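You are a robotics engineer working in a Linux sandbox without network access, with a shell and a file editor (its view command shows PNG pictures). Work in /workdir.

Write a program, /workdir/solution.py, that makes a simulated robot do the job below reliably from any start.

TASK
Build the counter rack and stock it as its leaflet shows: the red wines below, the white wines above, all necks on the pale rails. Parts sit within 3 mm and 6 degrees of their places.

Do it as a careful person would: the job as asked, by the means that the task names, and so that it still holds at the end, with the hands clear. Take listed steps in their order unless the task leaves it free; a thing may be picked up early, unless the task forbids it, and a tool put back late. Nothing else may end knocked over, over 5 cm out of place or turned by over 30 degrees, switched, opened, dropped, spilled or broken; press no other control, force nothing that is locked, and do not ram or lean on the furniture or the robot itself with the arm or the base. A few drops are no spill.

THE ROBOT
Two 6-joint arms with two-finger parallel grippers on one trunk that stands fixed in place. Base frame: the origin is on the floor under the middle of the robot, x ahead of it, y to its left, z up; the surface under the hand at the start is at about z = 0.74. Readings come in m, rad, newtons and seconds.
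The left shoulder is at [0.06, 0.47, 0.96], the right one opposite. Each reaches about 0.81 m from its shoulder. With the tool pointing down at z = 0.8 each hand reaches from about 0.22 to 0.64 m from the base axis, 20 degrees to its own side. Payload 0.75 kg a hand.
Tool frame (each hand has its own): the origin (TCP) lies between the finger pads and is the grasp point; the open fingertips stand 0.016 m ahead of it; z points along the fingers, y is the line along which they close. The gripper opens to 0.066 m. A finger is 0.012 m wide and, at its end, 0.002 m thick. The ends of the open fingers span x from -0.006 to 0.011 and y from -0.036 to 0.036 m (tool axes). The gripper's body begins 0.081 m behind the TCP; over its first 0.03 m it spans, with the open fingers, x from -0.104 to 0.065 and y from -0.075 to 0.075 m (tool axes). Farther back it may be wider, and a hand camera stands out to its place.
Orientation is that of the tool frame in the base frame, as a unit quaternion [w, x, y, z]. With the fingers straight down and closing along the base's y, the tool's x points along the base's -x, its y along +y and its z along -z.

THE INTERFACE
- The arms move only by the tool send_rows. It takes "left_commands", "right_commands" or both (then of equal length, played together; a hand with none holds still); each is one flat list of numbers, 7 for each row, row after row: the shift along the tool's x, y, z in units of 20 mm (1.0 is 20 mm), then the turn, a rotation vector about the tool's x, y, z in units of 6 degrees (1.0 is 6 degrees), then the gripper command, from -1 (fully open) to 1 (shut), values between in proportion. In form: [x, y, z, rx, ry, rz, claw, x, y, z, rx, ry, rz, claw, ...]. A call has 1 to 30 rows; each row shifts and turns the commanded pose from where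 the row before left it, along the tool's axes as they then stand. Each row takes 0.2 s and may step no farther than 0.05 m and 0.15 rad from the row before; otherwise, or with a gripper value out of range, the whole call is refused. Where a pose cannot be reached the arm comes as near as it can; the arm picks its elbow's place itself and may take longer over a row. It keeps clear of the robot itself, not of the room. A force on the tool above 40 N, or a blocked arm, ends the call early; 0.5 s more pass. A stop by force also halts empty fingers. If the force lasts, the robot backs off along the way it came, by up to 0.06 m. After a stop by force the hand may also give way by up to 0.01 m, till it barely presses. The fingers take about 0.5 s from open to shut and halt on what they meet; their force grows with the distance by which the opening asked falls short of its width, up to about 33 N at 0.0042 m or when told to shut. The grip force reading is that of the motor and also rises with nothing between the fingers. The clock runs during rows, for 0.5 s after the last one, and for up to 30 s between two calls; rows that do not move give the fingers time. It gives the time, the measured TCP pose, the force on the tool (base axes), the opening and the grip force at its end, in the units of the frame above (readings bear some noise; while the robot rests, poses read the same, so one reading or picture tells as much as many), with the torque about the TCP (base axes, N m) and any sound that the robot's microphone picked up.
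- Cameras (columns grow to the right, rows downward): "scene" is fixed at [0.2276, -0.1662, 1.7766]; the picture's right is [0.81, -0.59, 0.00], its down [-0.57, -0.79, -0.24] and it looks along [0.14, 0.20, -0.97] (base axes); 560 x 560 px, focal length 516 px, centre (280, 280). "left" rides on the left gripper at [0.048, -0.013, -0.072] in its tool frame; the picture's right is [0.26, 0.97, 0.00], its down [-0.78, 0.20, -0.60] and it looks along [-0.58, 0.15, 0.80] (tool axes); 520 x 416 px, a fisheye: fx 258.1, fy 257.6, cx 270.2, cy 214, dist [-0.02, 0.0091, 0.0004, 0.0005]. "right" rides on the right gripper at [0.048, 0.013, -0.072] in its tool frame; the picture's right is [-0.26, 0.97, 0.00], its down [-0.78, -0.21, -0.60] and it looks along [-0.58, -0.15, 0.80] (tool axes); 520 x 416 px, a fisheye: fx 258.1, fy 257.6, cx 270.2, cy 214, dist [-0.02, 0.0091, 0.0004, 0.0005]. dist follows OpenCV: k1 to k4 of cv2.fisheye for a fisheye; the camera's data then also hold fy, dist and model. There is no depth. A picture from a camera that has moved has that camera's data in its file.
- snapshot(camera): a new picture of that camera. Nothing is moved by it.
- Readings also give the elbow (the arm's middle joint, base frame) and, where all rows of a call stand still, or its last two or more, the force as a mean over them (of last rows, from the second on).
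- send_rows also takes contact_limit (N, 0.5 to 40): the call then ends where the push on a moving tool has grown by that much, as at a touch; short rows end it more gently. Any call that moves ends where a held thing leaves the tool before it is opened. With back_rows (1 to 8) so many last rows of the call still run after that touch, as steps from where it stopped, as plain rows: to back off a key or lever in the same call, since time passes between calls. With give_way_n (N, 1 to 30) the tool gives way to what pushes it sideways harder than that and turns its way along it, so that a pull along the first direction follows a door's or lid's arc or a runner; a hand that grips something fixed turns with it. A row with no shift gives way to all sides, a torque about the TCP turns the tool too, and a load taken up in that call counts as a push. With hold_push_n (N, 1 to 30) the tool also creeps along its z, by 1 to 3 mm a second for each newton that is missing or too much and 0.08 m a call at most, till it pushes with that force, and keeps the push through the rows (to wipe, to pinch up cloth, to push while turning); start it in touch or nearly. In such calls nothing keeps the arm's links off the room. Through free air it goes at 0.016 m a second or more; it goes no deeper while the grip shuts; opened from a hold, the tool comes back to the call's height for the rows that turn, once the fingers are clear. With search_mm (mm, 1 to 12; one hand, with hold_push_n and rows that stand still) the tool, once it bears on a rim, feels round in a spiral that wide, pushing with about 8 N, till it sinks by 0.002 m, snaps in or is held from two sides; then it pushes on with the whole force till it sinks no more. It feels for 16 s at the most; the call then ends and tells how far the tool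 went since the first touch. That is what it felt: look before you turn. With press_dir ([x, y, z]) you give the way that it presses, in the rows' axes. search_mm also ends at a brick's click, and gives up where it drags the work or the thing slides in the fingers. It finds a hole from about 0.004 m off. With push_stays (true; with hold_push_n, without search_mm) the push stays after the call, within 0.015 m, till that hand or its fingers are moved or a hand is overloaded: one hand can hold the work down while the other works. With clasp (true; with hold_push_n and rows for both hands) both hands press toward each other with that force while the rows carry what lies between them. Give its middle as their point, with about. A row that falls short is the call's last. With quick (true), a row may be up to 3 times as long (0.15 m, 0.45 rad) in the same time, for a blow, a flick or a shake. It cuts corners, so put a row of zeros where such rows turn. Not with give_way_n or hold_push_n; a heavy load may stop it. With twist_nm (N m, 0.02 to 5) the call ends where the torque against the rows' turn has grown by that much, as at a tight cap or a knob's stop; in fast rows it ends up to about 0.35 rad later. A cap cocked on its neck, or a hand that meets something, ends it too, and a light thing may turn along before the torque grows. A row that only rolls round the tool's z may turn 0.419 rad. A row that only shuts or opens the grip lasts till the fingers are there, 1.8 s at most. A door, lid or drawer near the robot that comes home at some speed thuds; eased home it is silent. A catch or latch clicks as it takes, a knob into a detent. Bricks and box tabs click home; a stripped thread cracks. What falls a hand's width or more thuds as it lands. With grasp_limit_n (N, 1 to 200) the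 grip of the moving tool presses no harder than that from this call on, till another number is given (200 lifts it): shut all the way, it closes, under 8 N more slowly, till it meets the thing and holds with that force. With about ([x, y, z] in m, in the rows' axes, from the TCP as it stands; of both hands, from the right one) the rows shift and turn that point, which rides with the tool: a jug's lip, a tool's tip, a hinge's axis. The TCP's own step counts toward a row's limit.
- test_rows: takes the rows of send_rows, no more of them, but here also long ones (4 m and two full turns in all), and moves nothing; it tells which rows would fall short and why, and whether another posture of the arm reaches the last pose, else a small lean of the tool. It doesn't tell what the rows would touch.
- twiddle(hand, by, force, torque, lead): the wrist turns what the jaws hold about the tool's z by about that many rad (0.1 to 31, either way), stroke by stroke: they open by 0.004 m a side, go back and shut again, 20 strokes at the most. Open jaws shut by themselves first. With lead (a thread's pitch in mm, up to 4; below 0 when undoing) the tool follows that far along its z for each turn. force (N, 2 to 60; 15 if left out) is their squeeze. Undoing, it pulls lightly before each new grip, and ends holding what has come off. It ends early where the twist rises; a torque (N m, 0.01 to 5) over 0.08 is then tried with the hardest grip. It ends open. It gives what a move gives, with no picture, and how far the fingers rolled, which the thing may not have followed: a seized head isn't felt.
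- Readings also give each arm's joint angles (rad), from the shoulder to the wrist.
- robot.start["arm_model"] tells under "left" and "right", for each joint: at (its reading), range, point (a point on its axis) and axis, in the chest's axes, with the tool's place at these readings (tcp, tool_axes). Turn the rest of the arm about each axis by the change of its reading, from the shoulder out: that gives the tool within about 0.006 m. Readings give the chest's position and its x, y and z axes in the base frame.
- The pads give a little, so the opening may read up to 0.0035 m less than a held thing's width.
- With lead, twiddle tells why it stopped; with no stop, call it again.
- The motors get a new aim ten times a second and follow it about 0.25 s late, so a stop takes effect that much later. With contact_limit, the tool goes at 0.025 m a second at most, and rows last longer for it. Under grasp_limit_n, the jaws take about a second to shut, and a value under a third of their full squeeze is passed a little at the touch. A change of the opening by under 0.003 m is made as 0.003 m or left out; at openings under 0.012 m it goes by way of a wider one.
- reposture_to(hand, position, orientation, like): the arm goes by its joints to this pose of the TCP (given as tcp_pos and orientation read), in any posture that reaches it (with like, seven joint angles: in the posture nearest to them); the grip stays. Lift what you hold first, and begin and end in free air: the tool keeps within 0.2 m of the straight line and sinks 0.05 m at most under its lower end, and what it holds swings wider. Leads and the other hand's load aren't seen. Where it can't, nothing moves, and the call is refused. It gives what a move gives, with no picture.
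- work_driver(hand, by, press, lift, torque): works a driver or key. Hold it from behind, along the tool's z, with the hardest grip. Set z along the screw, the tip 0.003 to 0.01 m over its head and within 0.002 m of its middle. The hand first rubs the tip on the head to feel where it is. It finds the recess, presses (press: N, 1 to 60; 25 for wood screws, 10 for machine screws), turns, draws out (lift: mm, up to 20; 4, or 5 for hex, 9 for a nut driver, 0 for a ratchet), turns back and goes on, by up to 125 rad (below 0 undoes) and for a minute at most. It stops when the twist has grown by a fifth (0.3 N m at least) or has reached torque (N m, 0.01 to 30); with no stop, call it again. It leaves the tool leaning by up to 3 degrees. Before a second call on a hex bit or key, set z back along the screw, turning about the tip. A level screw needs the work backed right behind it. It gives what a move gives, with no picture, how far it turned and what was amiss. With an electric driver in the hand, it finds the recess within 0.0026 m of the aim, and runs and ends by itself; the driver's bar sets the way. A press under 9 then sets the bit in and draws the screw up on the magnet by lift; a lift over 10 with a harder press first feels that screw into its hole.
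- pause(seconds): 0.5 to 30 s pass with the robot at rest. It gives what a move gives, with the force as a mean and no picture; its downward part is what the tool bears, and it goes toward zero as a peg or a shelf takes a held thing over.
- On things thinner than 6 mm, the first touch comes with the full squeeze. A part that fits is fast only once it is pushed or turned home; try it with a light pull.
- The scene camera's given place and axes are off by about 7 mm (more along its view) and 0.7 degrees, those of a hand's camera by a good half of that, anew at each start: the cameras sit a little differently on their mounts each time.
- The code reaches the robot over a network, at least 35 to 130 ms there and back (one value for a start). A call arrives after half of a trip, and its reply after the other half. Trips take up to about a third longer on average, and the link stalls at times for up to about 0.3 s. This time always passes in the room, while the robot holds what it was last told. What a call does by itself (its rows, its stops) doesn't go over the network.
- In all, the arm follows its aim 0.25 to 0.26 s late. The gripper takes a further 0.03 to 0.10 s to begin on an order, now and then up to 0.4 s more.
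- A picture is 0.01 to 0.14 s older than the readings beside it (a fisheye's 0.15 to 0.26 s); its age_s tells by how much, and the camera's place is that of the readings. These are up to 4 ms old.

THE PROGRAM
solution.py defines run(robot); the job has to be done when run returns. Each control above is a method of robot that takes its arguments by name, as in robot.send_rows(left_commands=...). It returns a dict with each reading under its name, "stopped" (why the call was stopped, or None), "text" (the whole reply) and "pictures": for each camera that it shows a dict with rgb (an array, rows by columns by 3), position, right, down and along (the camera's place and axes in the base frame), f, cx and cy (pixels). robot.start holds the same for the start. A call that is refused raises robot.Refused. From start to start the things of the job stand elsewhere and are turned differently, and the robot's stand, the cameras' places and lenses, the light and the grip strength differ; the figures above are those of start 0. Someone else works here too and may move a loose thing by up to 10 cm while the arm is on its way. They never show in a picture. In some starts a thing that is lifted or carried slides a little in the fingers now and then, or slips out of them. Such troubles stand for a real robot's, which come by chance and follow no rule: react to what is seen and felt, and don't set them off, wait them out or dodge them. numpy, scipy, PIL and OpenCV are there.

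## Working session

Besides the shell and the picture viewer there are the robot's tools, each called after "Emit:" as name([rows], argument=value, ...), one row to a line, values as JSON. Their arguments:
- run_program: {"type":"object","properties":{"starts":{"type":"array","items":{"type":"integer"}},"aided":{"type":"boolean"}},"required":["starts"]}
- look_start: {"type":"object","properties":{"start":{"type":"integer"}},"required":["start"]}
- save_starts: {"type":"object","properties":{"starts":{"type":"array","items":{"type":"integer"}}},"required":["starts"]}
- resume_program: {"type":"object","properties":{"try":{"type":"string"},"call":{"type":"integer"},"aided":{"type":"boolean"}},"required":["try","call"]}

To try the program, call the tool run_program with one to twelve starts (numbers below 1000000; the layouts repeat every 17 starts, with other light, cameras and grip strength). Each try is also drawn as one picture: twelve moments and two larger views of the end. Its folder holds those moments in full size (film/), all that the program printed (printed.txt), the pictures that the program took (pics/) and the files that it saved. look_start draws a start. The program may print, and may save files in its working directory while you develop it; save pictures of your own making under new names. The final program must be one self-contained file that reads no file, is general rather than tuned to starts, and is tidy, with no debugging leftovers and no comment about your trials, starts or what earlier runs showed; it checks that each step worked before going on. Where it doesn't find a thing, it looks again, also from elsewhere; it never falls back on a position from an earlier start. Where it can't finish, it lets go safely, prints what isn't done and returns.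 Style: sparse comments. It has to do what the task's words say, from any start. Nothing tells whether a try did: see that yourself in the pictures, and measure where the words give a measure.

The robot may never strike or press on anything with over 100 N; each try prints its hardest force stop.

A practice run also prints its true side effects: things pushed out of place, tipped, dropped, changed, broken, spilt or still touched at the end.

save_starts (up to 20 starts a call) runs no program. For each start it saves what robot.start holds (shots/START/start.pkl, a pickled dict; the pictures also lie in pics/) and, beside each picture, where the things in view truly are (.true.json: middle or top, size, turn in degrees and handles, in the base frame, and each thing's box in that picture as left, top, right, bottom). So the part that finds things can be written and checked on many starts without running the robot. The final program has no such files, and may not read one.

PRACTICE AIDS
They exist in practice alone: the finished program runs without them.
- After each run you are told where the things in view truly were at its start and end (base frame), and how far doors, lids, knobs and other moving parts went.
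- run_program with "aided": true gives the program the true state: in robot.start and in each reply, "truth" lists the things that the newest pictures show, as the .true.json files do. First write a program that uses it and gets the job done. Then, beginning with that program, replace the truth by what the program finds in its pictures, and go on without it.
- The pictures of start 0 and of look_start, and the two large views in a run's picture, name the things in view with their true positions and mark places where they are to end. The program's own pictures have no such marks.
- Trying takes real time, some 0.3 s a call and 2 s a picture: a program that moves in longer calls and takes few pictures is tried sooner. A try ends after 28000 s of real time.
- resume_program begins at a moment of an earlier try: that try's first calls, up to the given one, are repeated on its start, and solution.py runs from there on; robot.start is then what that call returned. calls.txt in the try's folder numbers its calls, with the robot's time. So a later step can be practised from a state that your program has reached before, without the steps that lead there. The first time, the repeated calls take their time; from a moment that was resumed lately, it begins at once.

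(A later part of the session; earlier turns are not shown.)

```bash
cd /workdir/dev; wc -l src/*.py; diff -r src_ctx8 src
```

```text
   121 src/10_geom.py
   325 src/20_shapes.py
   277 src/30_vision.py
   347 src/40_arm.py
   191 src/45_search.py
   306 src/50_cell.py
   159 src/60_plan.py
   395 src/70_job.py
  2121 total
diff -r src_ctx8/20_shapes.py src/20_shapes.py
215,217c215,217
<     def hides(self, P, eye):
<         """Which of the points it hides from the eye."""
<         A = local(self.T, P)
---
>     def hides(self, P, eye, margin=0.0):
>         """Which of the points it hides from the eye, if swollen by the margin."""
>         A, half = local(self.T, P), self.shape.half + margin
221c221
<         a, b = (-self.shape.half - A) / D, (self.shape.half - A) / D
---
>         a, b = (-half - A) / D, (half - A) / D
228c228
<             hidden[hidden] = self.shape.distance(A[hidden, None] + t[..., None] * D[hidden, None]).min(1) < -0.15 * MM
---
>             hidden[hidden] = self.shape.distance(A[hidden, None] + t[..., None] * D[hidden, None]).min(1) < margin - 0.15 * MM
diff -r src_ctx8/30_vision.py src/30_vision.py
122,123c122,128
<                 seen[view] = np.split(view.visible(np.vstack(points), things + list(blockers)),
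<                                       np.cumsum([len(P) for P in points])[:-1])
---
>                 P, ends = np.vstack(points), np.cumsum([len(some) for some in points])
>                 visible = view.visible(P, things + list(blockers))
>                 # Edges that pass close behind a held thing would be taken for its own outline.
>                 behind = np.flatnonzero(visible[:ends[-1 - len(riding)]])
>                 for thing in riding[1:]:
>                     visible[behind] &= ~thing.hides(P[behind], view.eye, 1.5 * MM)
>                 seen[view] = np.split(visible, ends[:-1])
diff -r src_ctx8/45_search.py src/45_search.py
25c25
<     if np.ptp(floor) > 0 or thing.p[2] > floor[0] + np.median(half) + 1 * MM:
---
>     if not thing.seat and (np.ptp(floor) > 0 or thing.p[2] > floor[0] + np.median(half) + 1 * MM):
diff -r src_ctx8/50_cell.py src/50_cell.py
7a8
> PLAIN_SIGHT = 105  # edge samples that it takes to measure the base anew
22c23
< def shown(mark, least):
---
> def shown(mark, least, enough=60):
25c26
<     return share > least or count < 60
---
>     return share > least or count < enough
180,182c181,186
<             base_fits = shown(marks[self.base], 0.42)
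<             trials.append((sum(grades) + 0.3 * base_fits - 0.06 * seed, marks, copies, view.T, covariances[0], base_fits))
<             if min(grades) > 0.46 and base_fits:
---
>             base_fits = shown(marks[self.base], 0.38, PLAIN_SIGHT)
>             # A part that someone has moved must not drag the camera along.
>             jump = np.linalg.solve(root(C[:3, :3] + (2 * MM) ** 2 * np.eye(3)), twist(T, view.T @ inv(arm.mount))[:3])
>             dragged = norm(jump) > 4 and marks[self.board][0] < 0.4
>             trials.append((sum(grades) + 0.3 * base_fits - dragged - 0.06 * seed, marks, copies, view.T, covariances[0], base_fits))
>             if min(grades) > 0.46 and base_fits and not dragged:
187a192,196
>         if arm.held or marks[self.base][1] < PLAIN_SIGHT:
>             # The base keeps its place in the map, which would otherwise creep over many looks from one spot.
>             seen = copies[self.base].T
>             for thing in (view, *copies.values()):
>                 thing.T = twisted(thing.T, twist(seen, self.base.T), seen[:3, 3])
diff -r src_ctx8/60_plan.py src/60_plan.py
6a7
> EASY, HARD, CRAMPED = 5, 14, 20  # costs of a move
83c84
<     return 3 * np.exp(-room).sum() if room.min() > 0 else np.inf
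---
>     return 3 * np.exp(-room).sum() + CRAMPED * (room[0] < 0) if (room > (-0.6, 0, 0)).all() else np.inf
diff -r src_ctx8/70_job.py src/70_job.py
132c132
<             if not exact or abs(off @ self.part.axis) < (1.2 + 0.2 * attempt) * MM:
---
>             if not exact or abs(off @ self.part.axis) < (1.0 + 0.2 * attempt) * MM:
138d137
< EASY, HARD = 5, 14  # costs of a move
192c191
<         if closeness(above(1 * MM), move.width - 2 * MM, part, cell.things(part)) == np.inf:
---
>         if closeness(above(1 * MM), move.width - 2 * MM, part, cell.things(part)) > move.cost + HARD:
243c242
<             self.judge(part, 3.5 * MM)
---
>             self.judge(part, 2.8 * MM)
314c313
<         pairs = min(pairings, key=lambda pairing: sum(min(moves[pair].cost, 99) - 1000 for pair in pairing))
---
>         pairs = min(pairings, key=lambda pairing: sum(min(moves[pair].cost, CRAMPED) - 1000 for pair in pairing))
369c368
<             self.judge(part, (3.5 if part.seat else 1.5) * MM)
---
>             self.judge(part, (4 if part.seat else 1.5) * MM)
```

```bash
cd /workdir/dev; cat src/50_cell.py
```

```text
# ---------------------------------------------------------------- what stands where

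# Where a hand looks from: x and y (to its own side) from the board's middle, its turn and its tilt.
STATIONS = ((-0.1, 0.1, -40, -5), (0.06, 0.12, -30, 20), (0.08, 0.32, 0, 15), (-0.05, 0.33, -15, -10))
YAWS = np.arange(-45, 45, 3) * DEG
PLAIN_SIGHT = 105  # edge samples that it takes to measure the base anew


def clearance(P, things):
    """How far each point is from the parts, and from the board, the table and the robot's platform."""
    below = np.minimum(P[..., 2] - TABLE_Z, np.maximum(P[..., 0] - PLATFORM[0], P[..., 2] - PLATFORM[1]))
    around = np.ones(P.shape[:-1])
    for thing in things:
        near = (np.abs(local(thing.T, P)) < thing.shape.half + 40 * MM).all(-1)
        if near.any():
            gaps = below if thing.kind == "board" else around
            gaps[near] = np.minimum(gaps[near], thing.distance(P[near]) - 5 * MM * (thing.kind in ("leaflet", "hand")))
    return around, below


def shown(mark, least, enough=60):
    """Whether enough of a thing's edges were matched, if enough were in sight to tell."""
    share, count = mark
    return share > least or count < enough


def grade(part, marks):
    """Its share of matched edges, allowing for the faint outline of glass."""
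    return marks[part][0] + 0.08 * (part.kind in BOTTLES)


def levelled(thing):
    """Its turn as it would rest on a flat top."""
    R = thing.T[:3, :3]
    if isinstance(thing.shape, Turned) and abs(R[2, 2]) < 0.7:
        return rz(np.arctan2(R[1, 2], R[0, 2])) @ LYING
    k = np.abs(R[2]).argmax()
    return swing(R[:, k] * np.sign(R[2, k]), EZ) @ R


class Cell:
    """The robot's picture of the work place. Its frame is tied to the work board."""

    def __init__(self, robot):
        self.robot = robot
        self.arms = [Arm(robot, "left"), Arm(robot, "right")]
        self.board = self.base = self.leaflet = self.scene_pose = None
        self.parts, self.shunned = [], []
        self.surveys = 0

    def things(self, but=None):
        return [thing for thing in [self.board, self.base, self.leaflet] + self.parts if thing and thing is not but]

    def place(self, slot):
        return self.base.T @ slot.pose

    def occupant(self, slot):
        return next((part for part in self.parts if part.seat is slot), None)

    def rack(self):
        return [self.base] + [part for part in self.parts if part.seat]

    def other(self, arm):
        return self.arms[arm is self.arms[0]]

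    def other_hand(self, arm):
        other = self.other(arm)
        return Thing("hand", other.rough_pose(other.q), Hand(other.width))

    def snapshot(self, camera):
        return View(self.robot.snapshot(camera=camera)["pictures"][camera])

    def without_arms(self, view):
        for arm in self.arms:
            for P in arm.limbs(arm.q):
                view.cover(view.usable, P, 4)
        return view

    @staticmethod
    def without_fingers(view, arm):
        for side in (1, -1):
            view.cover(view.usable, apply(view.T @ inv(arm.mount), (FINGER_POINTS + arm.width / 2 * EY) * (1, side, 1)), 3)
        return view

    def park(self, arm):
        turn = rz(0.8 * arm.side)
        q = arm.chain.solve(frame(arm.chain.shoulder + turn @ (0.27, 0, 0.08), turn @ DOWN))
        if np.abs(arm.q - q).max() > 0.1:
            if self.parts:
                self.route(arm, arm.pose_at(q))
            elif arm.q[2] < 0.5:
                arm.reposture(q)
            else:
                arm.sweep([q])

    def route(self, arm, goal):
        """Takes the hand to the pose by the lowest clear way."""
        start, last = arm.T, arm.joints_for(goal)
        things = self.things(arm.held) + [self.other_hand(arm)]
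        P = hand_points(max(arm.width, arm.opening))[::2]
        if arm.held:
            P = np.vstack([P, apply(arm.hold, arm.held.shape.skin[::3])])
        options = []
        for height in min(start[2, 3], goal[2, 3]) + np.arange(0, 0.28, 0.025):
            stations = [arm.joints_for(arm.within_reach(shifted(T, (height - T[2, 3]) * EZ)))
                        for T in (start, goal) if height > T[2, 3] + 5 * MM] + [last]
            path = np.vstack([np.linspace(a, b, int(np.abs(b - a).max() / 0.04) + 2) for a, b in zip([arm.q] + stations, stations)])
            points = apply(np.array([arm.rough_pose(q) for q in path]), P)
            gaps = np.minimum(*clearance(points, things)).min(1)
            wanted = np.min([gaps[end] - 2 * MM + 0.3 * norm(points - points[end]).max(1) for end in (0, -1)], 0)
            options.append(((gaps - np.minimum(wanted, 25 * MM)).min(), stations))
            if options[-1][0] >= 0:
                break
        spare, stations = max(options, key=lambda option: option[0])
        if spare < -15 * MM:
            raise Trouble("no clear way for the %s arm" % arm.name)
        arm.sweep(stations)

    def slack_of(self, thing):
        if thing is self.base:
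            return spread((0.5, 0.5, 0.1), (0.02, 0.02, 0.2))
        if thing is self.leaflet:
            return spread((2, 2, 1), (0.1, 0.4, 0.5))
        return spread((0.5, 0.5, 0.2), 0.2) if thing.seat else rest_spread(thing, self.board, 1.2)

    def tidy(self, thing):
        """Corrects a measured pose by what bears the thing: its seat or a flat top."""
        if thing.seat:
            T = self.place(thing.seat)
            thing.T = shifted(T, local(T, thing.p)[2] * T[:3, 2] * (thing.kind in BOTTLES))
        elif thing is not self.leaflet:
            T = frame(thing.p, levelled(thing))
            P = apply(T, thing.shape.skin)
            floor = ground(self.board, P[P[:, 2] < P[:, 2].min() + 3 * MM])
            T = shifted(T, (floor.max() - P[:, 2].min()) * EZ)
            change = norm(T[:3, 3] - thing.p) + thing.shape.half.max() * angle(thing.axis, Thing(thing.kind, T).axis)
            near = change < 3.5 * MM and (thing.kind not in RAILS or norm(twist(T, thing.T)[3:]) < 6 * DEG)
            if np.ptp(floor) == 0 and (near or thing.p[2] < T[2, 3]):
                thing.T = T

    def register(self, arm, view, q, travel, focus=None, doubt=None):
        """Fits a hand's picture to the things, and learns from it where they and the tool are.

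        The thing in focus, standing or held, may be off by the spread doubt.
        Gives each thing's share of matched edges and their number.
        """
        T, C = arm.calibration.predict(q, arm.load, travel)
        pivot, standing, screens = T[:3, 3], self.things(arm.held), [self.other_hand(arm)]
        trials = []
        for seed, widen in enumerate((1.0, 1.5, 2.5, 4.0)):
            copies = {thing: Thing(thing.kind, thing.T) for thing in standing}
            fingers = Thing("fingers", T, Fingers(arm.width))
            riding = [(fingers, np.zeros((6, 6)))]
            if arm.held:
                held = Thing(arm.held.kind, T @ arm.hold)
                S = doubt if focus is arm.held else spread((0.6, 0.2, 0.6), (0.4, 0.8, 0.4), T[:3, :3])
                riding.append((held, levered(S * widen ** 1.7, held.p - apply(T, PAD))))
            riders = [thing for thing, _ in riding]
            view.T, S = T @ arm.mount, 1.4 * widen * root(C)
            for scale in (1, 0.3) if norm(S[:3]).max() > 8 * MM else (1,):
                back = -hunt([view], list(copies.values()), riders + screens, scale * S, pivot, seed)
                for thing in riders + [view]:
                    thing.T = twisted(thing.T, back, pivot)
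            loose = [(copies[thing], doubt * widen if thing is focus else self.slack_of(thing)) for thing in standing[1:]]
            groups = [([thing], S_thing) for thing, S_thing in loose + riding[1:] if thing is copies.get(focus) or thing in riders]
            if seed and not trials[0][-1]:
                groups.insert(0, ([copies[thing] for thing in self.rack()], widen * spread((1.5, 1.5, 0), (0, 0, 0.7))))
            for group, S_group in groups:
                others = [thing for thing in riders + screens + list(copies.values()) if thing not in group]
                d, middle = hunt([view], group, others, S_group, group[0].p, seed), group[0].p
                for thing in group:
                    thing.T = twisted(thing.T, d, middle)
            marks, covariances = fit([view], [copies[self.board]], loose, riding, screens, S, pivot, reaches=(5, 3, 2))
            if arm.held:
                copies[arm.held] = held
            marks = {thing: marks[copy] for thing, copy in copies.items()}
            shares, counts = np.array([marks[thing] for thing in standing]).T
            grades = [shares @ counts / (counts.sum() + 10)] + [grade(thing, marks) for thing in {focus, arm.held} if thing]
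            base_fits = shown(marks[self.base], 0.38, PLAIN_SIGHT)
            # A part that someone has moved must not drag the camera along.
            jump = np.linalg.solve(root(C[:3, :3] + (2 * MM) ** 2 * np.eye(3)), twist(T, view.T @ inv(arm.mount))[:3])
            dragged = norm(jump) > 4 and marks[self.board][0] < 0.4
            trials.append((sum(grades) + 0.3 * base_fits - dragged - 0.06 * seed, marks, copies, view.T, covariances[0], base_fits))
            if min(grades) > 0.46 and base_fits and not dragged:
                break
        _, marks, copies, view.T, C, _ = max(trials, key=lambda trial: trial[0])
        shares, counts = np.array([marks[thing] for thing in standing]).T
        if shares @ counts < 0.22 * (counts.sum() + 30):
            return None
        if arm.held or marks[self.base][1] < PLAIN_SIGHT:
            # The base keeps its place in the map, which would otherwise creep over many looks from one spot.
            seen = copies[self.base].T
            for thing in (view, *copies.values()):
                thing.T = twisted(thing.T, twist(seen, self.base.T), seen[:3, 3])
        tool = view.T @ inv(arm.mount)
        arm.calibration.add(q, arm.load, travel, tool, C)
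        for thing, copy in copies.items():
            if marks[thing][0] > 0.3:
                thing.T = copy.T
                if thing is arm.held:
                    arm.hold = inv(tool) @ copy.T
        for thing in standing[1:]:
            self.tidy(thing)
        return marks

    def look(self, arm, focus=None, doubt=None):
        """Makes sure that the rack, the thing in focus and the held one are where they are thought to be."""
        marks = self.register(arm, self.snapshot(arm.name), arm.q, arm.travel, focus, doubt)
        if marks is None:
            raise Trouble("the %s hand's picture does not match the work place" % arm.name)
        if not shown(marks[self.base], 0.27) or not all(shown(marks[thing], 0.12) for thing in self.rack()):
            raise Trouble("the rack is not as it was")
        for part in (focus, arm.held):
            if part and grade(part, marks) < 0.38:
                if part not in [arm.held for arm in self.arms]:
                    self.parts.remove(part)
                raise Trouble("the %s part is not where it should be" % part.kind)

    def find_board(self):
        views = [self.without_arms(self.snapshot("scene"))]
        views += [self.without_fingers(self.snapshot(arm.name), arm) for arm in self.arms]
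        for arm in self.arms:
            arm.calibration = Calibration(arm.chain)
            self.park(arm)
        views += [self.without_arms(self.snapshot("scene"))] * 2
        places = grid(np.arange(0.28, 0.66, 0.015), np.arange(-0.35, 0.355, 0.015), [BOARD_Z])
        T = find_sheet(views, felt_tone, BOARD_HALF, frames(places, [rz(a) for a in YAWS]), 0.5)
        near = frames(grid(*[np.arange(-48, 49, 4) * MM] * 2, [0]), [rz(a) for a in np.arange(-6, 7) * DEG])
        seen = find_sheet([views[0], views[-1]], felt_tone, BOARD_HALF, T @ near)
        self.board = Thing("board", frame((T[:3, 3] + seen[:3, 3]) / 2, seen[:3, :3]))
        self.base = Thing("base", self.board.T @ frame(BASE_X * EX))
        self.scene_pose = self.board.T @ inv(seen) @ views[0].T

    def overview(self):
        """The scene camera's picture, if it can be matched to the board."""
        view = self.without_arms(self.snapshot("scene"))
        fixed, pivot = [self.board, self.base], self.board.p
        S = spread((8, 8, 15), (0.7, 0.7, 2))
        options = []
        for seed in range(4):
            view.T = self.scene_pose
            view.T = twisted(view.T, -hunt([view], fixed, self.parts, S * (0.2, 1, 1, 2)[seed], pivot, seed), pivot)
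            marks, _ = fit([view], fixed, blockers=self.parts, camera=S, pivot=pivot)
            options.append((sum(share * min(count / 60, 1) for share, count in marks.values()), view.T))
        grade, view.T = max(options, key=lambda option: option[0])
        if grade < 0.8:
            return []
        self.scene_pose = view.T
        return [view]

    def tour(self, arm):
        """The hand's pictures of its side of the board; each survey looks from other places."""
        rng = np.random.default_rng(self.surveys)
        shots, arm.opening = [], FULL_WIDTH
        for station in STATIONS:
            x, y, turn, tilt = station + min(self.surveys, 1) * rng.uniform(-1, 1, 4) * (0.04, 0.04, 25, 6)
            T = arm.within_reach(frame(self.board.p + (x, arm.side * y, 0.23), rz(arm.side * turn * DEG) @ ry(-tilt * DEG) @ DOWN))
            if self.parts:
                self.route(arm, T)
            else:
                arm.sweep([arm.joints_for(T)])
            shots.append((self.snapshot(arm.name), arm.q, arm.travel))
        if not arm.calibration.records:
            arm.mount = find_mount([view for view, _, _ in shots], arm.mount, arm.width)
        views = []
        for shot in shots + shots:
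            if shot[0] not in views and self.register(arm, *shot):
                views.append(shot[0])
        self.park(arm)
        return [self.without_fingers(view, arm) for view in views]

    def find_leaflet(self, views):
        places = grid(np.arange(0.55, 0.95, 0.01), np.arange(-0.35, 0.355, 0.015), [TABLE_Z + LEAFLET_HALF[0] * np.sin(LEAFLET_LEAN)])
        poses = frames(places, [rz(a) @ ry(-LEAFLET_LEAN) for a in YAWS[5:-4]])
        self.leaflet = Thing("leaflet", find_sheet(views, paper_tone, LEAFLET_HALF, poses))
        S = spread((8, 8, 2), (0.1, 0.5, 2))
        self.leaflet.T = twisted(self.leaflet.T, hunt(views, [self.leaflet], [], S, self.leaflet.p))
        fit(views, [], [(self.leaflet, S)])

    def survey(self):
        """Measures the base and every known part anew, and searches for what is missing."""
        if not self.board:
            self.find_board()
        for arm in self.arms:
            self.park(arm)
        views = [view for arm in self.arms for view in self.tour(arm)]
        self.surveys += 1
        if len(views) < 3:
            self.board, self.leaflet, self.parts = None, None, []
            raise Trouble("the work board with the rack's base is not in sight")
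        views = self.overview() + views
        if not self.leaflet:
            self.find_leaflet(views)
        if fit(views, self.things(), reaches=(2,))[0][self.base][0] < 0.4:
            Search(views, self.board, [self.leaflet]).relocate(self.base)
            for thing in self.rack():
                self.tidy(thing)
        marks, _ = fit(views, self.things()[:3], [(part, rest_spread(part, self.board, 1.5)) for part in self.parts])
        self.parts = [part for part in self.parts if marks[part][0] > (0.22 if part.seat else 0.35) or part.seat and marks[part][1] < 40]
        missing = [slot.kind for slot in SLOTS]
        for part in self.parts:
            missing.remove(part.kind)
        empty = [Thing(slot.kind, self.place(slot)) for slot in SLOTS if not self.occupant(slot)]
        self.parts += Search(views, self.board, self.things()[1:]).find(missing, empty)
```

```bash
cd /workdir/dev; cat src/70_job.py
```

```text
# ---------------------------------------------------------------- setting down

# The points of a part that have to meet their marks.
LEADS = {"post": [(0, 0, -PIN_END)]}
LEADS.update(dict.fromkeys(RAILS, [(0, y, -RAIL_HALF[2]) for y in (-HOLE_Y, HOLE_Y)]))
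LEADS.update(dict.fromkeys(BOTTLES, [(0, 0, z) for z in (-RAIL_X, RAIL_X)]))
STEP = 4.5 * MM
CATCH = 1.7 * MM  # how far off a pin still finds its hole
RESTING = 0.7 * MM  # a part that is seen no higher than this rests
LOOSE = 2.2  # a pin seen farther off than so many tolerances lies against its hole's wall


class Descent:
    """Lowers the held part in short steps, with a look after each. Heights count from where it is to rest."""

    def __init__(self, cell, move, pinned):
        self.cell, self.arm, self.part = cell, move.arm, move.part
        self.pose = inv(cell.base.T) @ move.end
        self.leads = local(move.end, apply(move.stop, LEADS[self.part.kind]))
        self.mouth = PIN if pinned else 1 * MM
        self.tolerance = np.array((0.55, 0.55, 1.5) if pinned else (0.8, 1.0, 1.5)) * MM
        self.aside = np.zeros(3)
        self.pinch = None

    @property
    def end(self):
        return self.cell.base.T @ self.pose

    @property
    def off(self):
        return apply(self.part.T, self.leads) - apply(self.end, self.leads)

    @property
    def height(self):
        return self.off[:, 2].max()

    @property
    def entered(self):
        return self.height < self.mouth - 3 * MM

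    @property
    def miss(self):
        """The worst sideways error, in tolerances."""
        return norm(((self.off - self.aside) / self.tolerance)[:, :2]).max()

    @property
    def lean(self):
        """How far the pads hold a post beside its hole's axis."""
        return (apply(self.arm.T, self.pinch) - self.end[:3, 3] - self.aside) * (1, 1, 0)

    @property
    def askew(self):
        """In tolerances. A post that is let go askew springs out of its hole."""
        turn = off_place(self.part, self.end)[1]
        if self.part.kind != "post":
            return turn / (1.8 * DEG)
        return max(norm(self.lean) / (1.1 * MM), turn / (1.2 * DEG) * (self.miss < LOOSE))

    def tool(self, height):
        return shifted(self.end, height * EZ + self.aside) @ inv(self.arm.hold)

    def look(self, slide, swivel):
        self.cell.look(self.arm, self.part, spread((slide, 0.2, slide), (0.4, swivel, 0.4), self.arm.T[:3, :3]))

    def step(self, height, push=0.0):
        arm, free = self.arm, height > self.mouth
        T, points = self.tool(height), list(apply(arm.hold, self.leads))
        if self.part.kind == "post" and self.entered:
            points.append(self.pinch)
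            if self.height < 2 * MM or self.miss > LOOSE:
                # With its lower end held fast, a post swivels between the pads: only their place counts.
                T, points = shifted(arm.T, (height - self.height) * EZ - self.lean), [self.pinch]
        arm.nudge(T, points, self.tolerance, free=free, push=push)
        self.look(0.45, 0.8 if free or self.part.kind in BOTTLES else 2)

    def line_up(self, rounds):
        """Comes down to just above the mouth. Only a steady way down is exact, so each new try begins higher up."""
        for attempt in range(rounds):
            self.arm.glide(self.tool(self.mouth + 3.3 * STEP), step=4 * MM)
            self.look(0.9, 1.5)
            for _ in range(5):
                if self.height > self.mouth + 4.2 * MM:
                    self.step(max(self.height - STEP, self.mouth + 2.5 * MM))
            if self.miss < 2 + 0.4 * attempt:
                break
        self.pinch = apply(self.arm.hold, local(self.arm.hold, PAD) * EZ)

    def sink(self, give):
        """Goes on down till the part rests or lags by more than give, which keeps the push at a few newtons."""
        aim = self.mouth + 1 * MM
        while aim > 0 and self.height > RESTING:
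            aim = max(min(self.height - STEP, aim - 2.3 * MM), 0)
            self.step(aim, 0.4 * (aim == 0))
            if self.height - aim > give + 2.5 * MM * self.entered:
                return
        for push in (1.1, 1.8):
            before = self.height
            if before > RESTING:
                self.step(0, push)
            if self.height > before - 0.3 * MM:
                return

    def insert(self):
        """Brings pins and holes together; each miss tells where the hole is not."""
        rng = np.random.default_rng(0)
        holes = (rng.normal(0, 0.7, (1500, 1, 2)) + rng.normal(0, 0.35, (1500, len(self.leads), 2))) * MM
        odds, choices = np.ones(len(holes)), grid(*[np.arange(-5, 6) * 0.5 * MM] * 2, [0])

        def caught(at):
            return 0.02 + 0.9 / (1 + np.exp((norm(holes - at[..., :2]) - 0.9 * CATCH) / (0.35 * MM)))

        for attempt in range(9):
            self.line_up(3)
            lined = self.off
            self.sink(5.5 * MM if len(self.leads) == 1 else 3.6 * MM)
            if self.height < (1.3 + 0.25 * attempt) * MM and self.askew < 1 + 0.1 * attempt:
                return
            tried = caught((lined + self.aside) / 2)
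            odds *= np.where(self.off[:, 2] < self.mouth - 2 * MM, tried, 1 - tried).prod(1)
            self.aside = choices[(caught(choices[:, None, None]).prod(-1) @ odds).argmax()]
        raise Trouble("the %s part does not go in" % self.part.kind)

    def lay(self, exact):
        for attempt in range(4):
            self.line_up(1 + 2 * exact)
            self.sink(5 * MM)
            off = self.off.mean(0)
            if off[2] > (4.5 if exact else 7) * MM:
                raise Trouble("the %s part does not come to rest" % self.part.kind)
            if not exact or abs(off @ self.part.axis) < (1.0 + 0.2 * attempt) * MM:
                return


# ---------------------------------------------------------------- the job

ROUNDS = 16
PATIENCE = 5  # times that the same trouble may come without progress


def off_place(part, T):
    """How far the part is from the pose, along the pose's axes, and the angle that matters for its kind."""
    turn = angle(part.axis, Thing(part.kind, T).axis)
    if part.kind not in BOTTLES:
        turn = min(turn, np.pi - turn)
    if part.kind in RAILS:
        turn = max(turn, angle(part.T[:3, 2], T[:3, 2]) / 3)
    return local(T, part.p), turn


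class Job:
    def __init__(self, robot):
        self.cell = Cell(robot)

    def ghosts(self, slots):
        return [Thing(slot.kind, self.cell.place(slot)) for slot in slots if not self.cell.occupant(slot)]

    def judge(self, part, along):
        """Notes the slot in which the part sits, as last seen. A bottle may lie off by so much along its axis."""
        part.seat = None
        for slot in SLOTS:
            if slot.kind == part.kind and not self.cell.occupant(slot):
                off, turn = off_place(part, self.cell.place(slot))
                if (norm(off[:2]) < 4 * MM and abs(off[2]) < (along if part.kind in BOTTLES else 4 * MM)
                        and turn < (5 if part.kind == "post" else 2.5) * DEG):
                    part.seat = slot
        self.cell.tidy(part)

    def take(self, move, giver=None):
        """Grips and lifts the part. Gives False, with the hand empty, if this grip has no room after all."""
        cell, arm, part = self.cell, move.arm, move.part

        def above(height):
            T = part.T @ move.approach
            return shifted(T, height * way_out(T))

        def look(doubt):
            cell.look(arm, part, spread(doubt, 0.5 * doubt) if giver else rest_spread(part, cell.board, doubt))

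        if not giver:
            cell.park(cell.other(arm))
        arm.opening = opening_for(move.width)
        cell.route(arm, above(HOVER))
        for doubt in (3.5, 1.5):
            look(doubt)
            if norm(twist(arm.T, above(HOVER)) * (1, 1, 0.3, 0.1, 0.1, 0.1)) < 3 * MM:
                break
            arm.glide(above(HOVER))
        cell.shunned.append(above(0))
        if closeness(above(1 * MM), move.width - 2 * MM, part, cell.things(part)) > move.cost + HARD:
            return False
        arm.glide(above(22 * MM))
        arm.settle(above(20 * MM), np.array([2, 2, 5]) * MM, 2)
        arm.glide(above(4 * MM))
        look(1.5)
        arm.settle(above(0), np.array([1.0, 1.0, 1.5]) * MM, 3)
        seen = inv(arm.T) @ part.T @ move.approach
        if seen[2, 3] > 3.5 * MM:
            arm.glide(above(HOVER))
            return False
        arm.grip(0)
        if not -6 * MM < arm.width - move.width < 9 * MM:
            raise Trouble("the fingers missed the %s part" % part.kind)
        arm.held, arm.grasp, part.seat = part, arm.width, None
        slant = twist(move.grip, move.approach)[3:] @ EY * (part.kind in RAILS)
        d = twist(frame(PAD), seen @ frame(PAD)) * (1, 0, 1, 0, 1, 0)
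        arm.hold = twisted(inv(move.grip), d, PAD) @ frame(R=ry(-slant / 2))
        if giver:
            self.let_go(giver)
            cell.park(giver)
        else:
            arm.glide(shifted(arm.T, 0.8 * HOVER * EZ), step=5 * MM)
        S = spread((1.2, 0.3, 1.2), (1, 2, 1), arm.T[:3, :3])
        S[3:] += np.outer((arm.T @ arm.hold)[:3, 1], np.r_[0, 0, 0, 0, 0, slant / 2])
        cell.look(arm, part, S)
        cell.shunned.pop()
        return True

    def let_go(self, arm):
        arm.held = None
        arm.grip(opening_for(arm.width + 2 * MM))
        arm.glide(shifted(arm.T, HOVER * way_out(arm.T)))

    def put(self, move, slot=None):
        """Sets the held part into the slot, or lays it down where the move ends."""
        cell, arm, part = self.cell, move.arm, move.part
        pinned = part.kind not in BOTTLES if slot else part.kind == "post" and abs(move.stop[2, 2]) > 0.9
        descent = Descent(cell, move, pinned)
        cell.shunned.append(descent.tool(0))
        cell.route(arm, descent.tool(descent.mouth + 32 * MM))
        descent.look(1.2, 2)
        if pinned:
            descent.insert()
        else:
            descent.lay(bool(slot))
        cell.shunned.pop()
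        part.T = descent.end if slot or pinned else frame(move.end[:3, 3], levelled(Thing(part.kind, move.end)))
        self.let_go(arm)
        cell.look(arm, part, spread(1.2, 1) if slot or pinned else rest_spread(part, cell.board, 4))
        if slot:
            self.judge(part, 2.8 * MM)

    def detour(self, part, slot, first):
        """The best first leg of a way to the slot, and the other hand's move if it has to take the part over.

        first gives the move that brings the part to a stop.
        """
        cell = self.cell
        fitting = slot or min((other for other in SLOTS if other.kind == part.kind), key=lambda other: norm(cell.place(other)[:3, 3] - part.p))
        goal = Stance(cell, part, cell.place(fitting), "seat")
        options = [(np.inf, None, None)]
        for T in free_places(cell, part, cell.things(part) + self.ghosts(SLOTS), False, 40):
            move = first(T, "lay")
            if move.cost < np.inf:
                onward = Move(cell.arms, Stance(cell, part, T, "take"), goal).cost
                options.append((move.cost + min(onward, 100), move, None))
        if slot and part.kind in RAILS and min(option[0] for option in options) > 2 * HARD:
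            for T in free_places(cell, part, cell.things(part), True, 150):
                move = first(T, "pass")
                if move.cost < np.inf:
                    things = cell.things(part) + [Thing("hand", T @ move.grip, Hand(move.width))]
                    onward = Move([cell.other(move.arm)], Stance(cell, part, T, "pass", things=things), goal)
                    options.append((move.cost + onward.cost, move, onward))
        return min(options, key=lambda option: option[0])

    def away(self, part, slot):
        source = Stance(self.cell, part, part.T, "take")
        return self.detour(part, slot, lambda T, purpose: Move(self.cell.arms, source, Stance(self.cell, part, T, purpose)))

    def deliver(self, arm, slot):
        """Brings the held part to the slot, or as far as it can get as it is held. With no slot, lays it down."""
        cell, part = self.cell, arm.held

        def first(T, purpose):
            return Move([arm], Stance(cell, part, T, purpose, Grips([(inv(arm.hold), arm.width, 0)])))

        if slot:
            move = first(cell.place(slot), "seat")
            if move.cost < np.inf:
                return self.put(move, slot)
        _, move, onward = self.detour(part, slot, first)
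        if not move:
            raise Trouble("no place to lay the %s part down" % part.kind)
        if not onward:
            return self.put(move)
        cell.route(arm, move.end @ move.grip)
        cell.look(arm, part, spread(1.2, 1.5))
        if not (self.take(onward, arm) or self.take(onward, arm)):
            raise Trouble("the %s hand can't take the %s part over" % (onward.arm.name, part.kind))
        self.deliver(onward.arm, slot)

    def choose(self, step):
        """The next part to take, by its move, and the slot it is meant for."""
        cell = self.cell
        loose = [part for part in cell.parts if not part.seat and any(slot.kind == part.kind for slot in step)]
        empty = [slot for slot in step if not cell.occupant(slot)]
        for part in cell.parts:
            if not part.seat and clearance(apply(part.T, part.shape.skin), self.ghosts(step))[0].min() < 15 * MM:
                if part in loose:
                    loose = [part]
                    break
                move = self.away(part, None)[1]
                if move:
                    return move, None
        sources = {part: Stance(cell, part, part.T, "take") for part in loose}
        moves = {(part, slot): Move(cell.arms, sources[part], Stance(cell, part, cell.place(slot), "seat"))
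                 for part in loose for slot in empty if part.kind == slot.kind}
        if not moves:
            raise Trouble("a %s part is not to be found" % empty[0].kind)
        pairings = [[pair for pair in zip(order, empty) if pair in moves]
                    for order in itertools.permutations(loose + [None] * (len(empty) - len(loose)))]
        pairs = min(pairings, key=lambda pairing: sum(min(moves[pair].cost, CRAMPED) - 1000 for pair in pairing))
        easy = [pair for pair in pairs if moves[pair].cost < EASY]
        part, slot = max(easy, key=lambda pair: moves[pair].cost) if easy else min(pairs, key=lambda pair: moves[pair].cost)
        options = [(moves[part, slot].cost, moves[part, slot])]
        for sitter in [] if easy else [other for other in cell.parts if other.seat in step and other.kind == part.kind]:
            shift = Move(cell.arms, Stance(cell, sitter, sitter.T, "take"), Stance(cell, sitter, cell.place(slot), "seat"))
            things = [thing for thing in cell.things(part) if thing is not sitter] + [Thing(part.kind, cell.place(slot))]
            refill = Move(cell.arms, sources[part], Stance(cell, part, cell.place(sitter.seat), "seat", things=things))
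            options.append((shift.cost + refill.cost + 2, shift))
        if min(cost for cost, _ in options) > HARD:
            cost, move, _ = self.away(part, slot)
            options.append((cost + 4, move))
        cost, move = min(options, key=lambda option: option[0])
        if cost < np.inf:
            return move, slot
        neighbours = {other: other.distance(part.spine(1)).min() for other in cell.parts if other is not part and not other.seat}
        for other in sorted(neighbours, key=neighbours.get):
            move = self.away(other, None)[1] if neighbours[other] < 60 * MM else None
            if move:
                return move, None
        raise Trouble("a %s part is out of reach" % part.kind)

    def open_step(self):
        """The first step with an empty slot, apart from those that rails or bottles already cover."""
        occupant = self.cell.occupant
        covered = max([k for k in (2, 3) if any(map(occupant, STEPS[k]))], default=0)
        return next((step for step in STEPS[covered:] if not all(map(occupant, step))), None)

    def free_hands(self):
        """Lays down whatever is still held and lifts the open hands."""
        cell = self.cell
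        for arm in cell.arms:
            for attempt in range(4):
                try:
                    if arm.held and not arm.emptied:
                        arm.grip(0)
                    if arm.emptied:
                        cell.parts.remove(arm.held)
                        arm.held = None
                    if arm.held and attempt < 2:
                        arm.glide(shifted(arm.T, 25 * MM * EZ))
                        self.deliver(arm, None)
                    if arm.held:
                        gap = np.minimum(*clearance(apply(arm.T @ arm.hold, arm.held.shape.skin), cell.things(arm.held))).min()
                        arm.glide(shifted(arm.T, -gap * EZ), free=False)
                    if arm.T[2, 3] < BOARD_Z + 0.2 or arm.held:
                        self.let_go(arm)
                    break
                except Trouble as trouble:
                    print(trouble)

    def round(self):
        """Looks everything over and does what is left. Tells whether the look found nothing to do."""
        self.cell.survey()
        for part in self.cell.parts:
            self.judge(part, (4 if part.seat else 1.5) * MM)
        for count in range(2 * len(SLOTS)):
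            step = self.open_step()
            if not step:
                return count == 0
            move, slot = self.choose(step)
            if self.take(move):
                self.deliver(move.arm, slot)
        return False

    def work(self):
        troubles = []
        for _ in range(ROUNDS):
            try:
                if self.round():
                    break
            except Trouble as trouble:
                print(trouble)
                self.free_hands()
                troubles.append((str(trouble), len(self.cell.rack())))
                if troubles.count(troubles[-1]) >= PATIENCE:
                    break
        left = [slot.kind for slot in SLOTS if not self.cell.occupant(slot)]
        print("not done, still to be set: " + ", ".join(left) if left else "the rack is built and stocked")


def run(robot):
    Job(robot).work()
```

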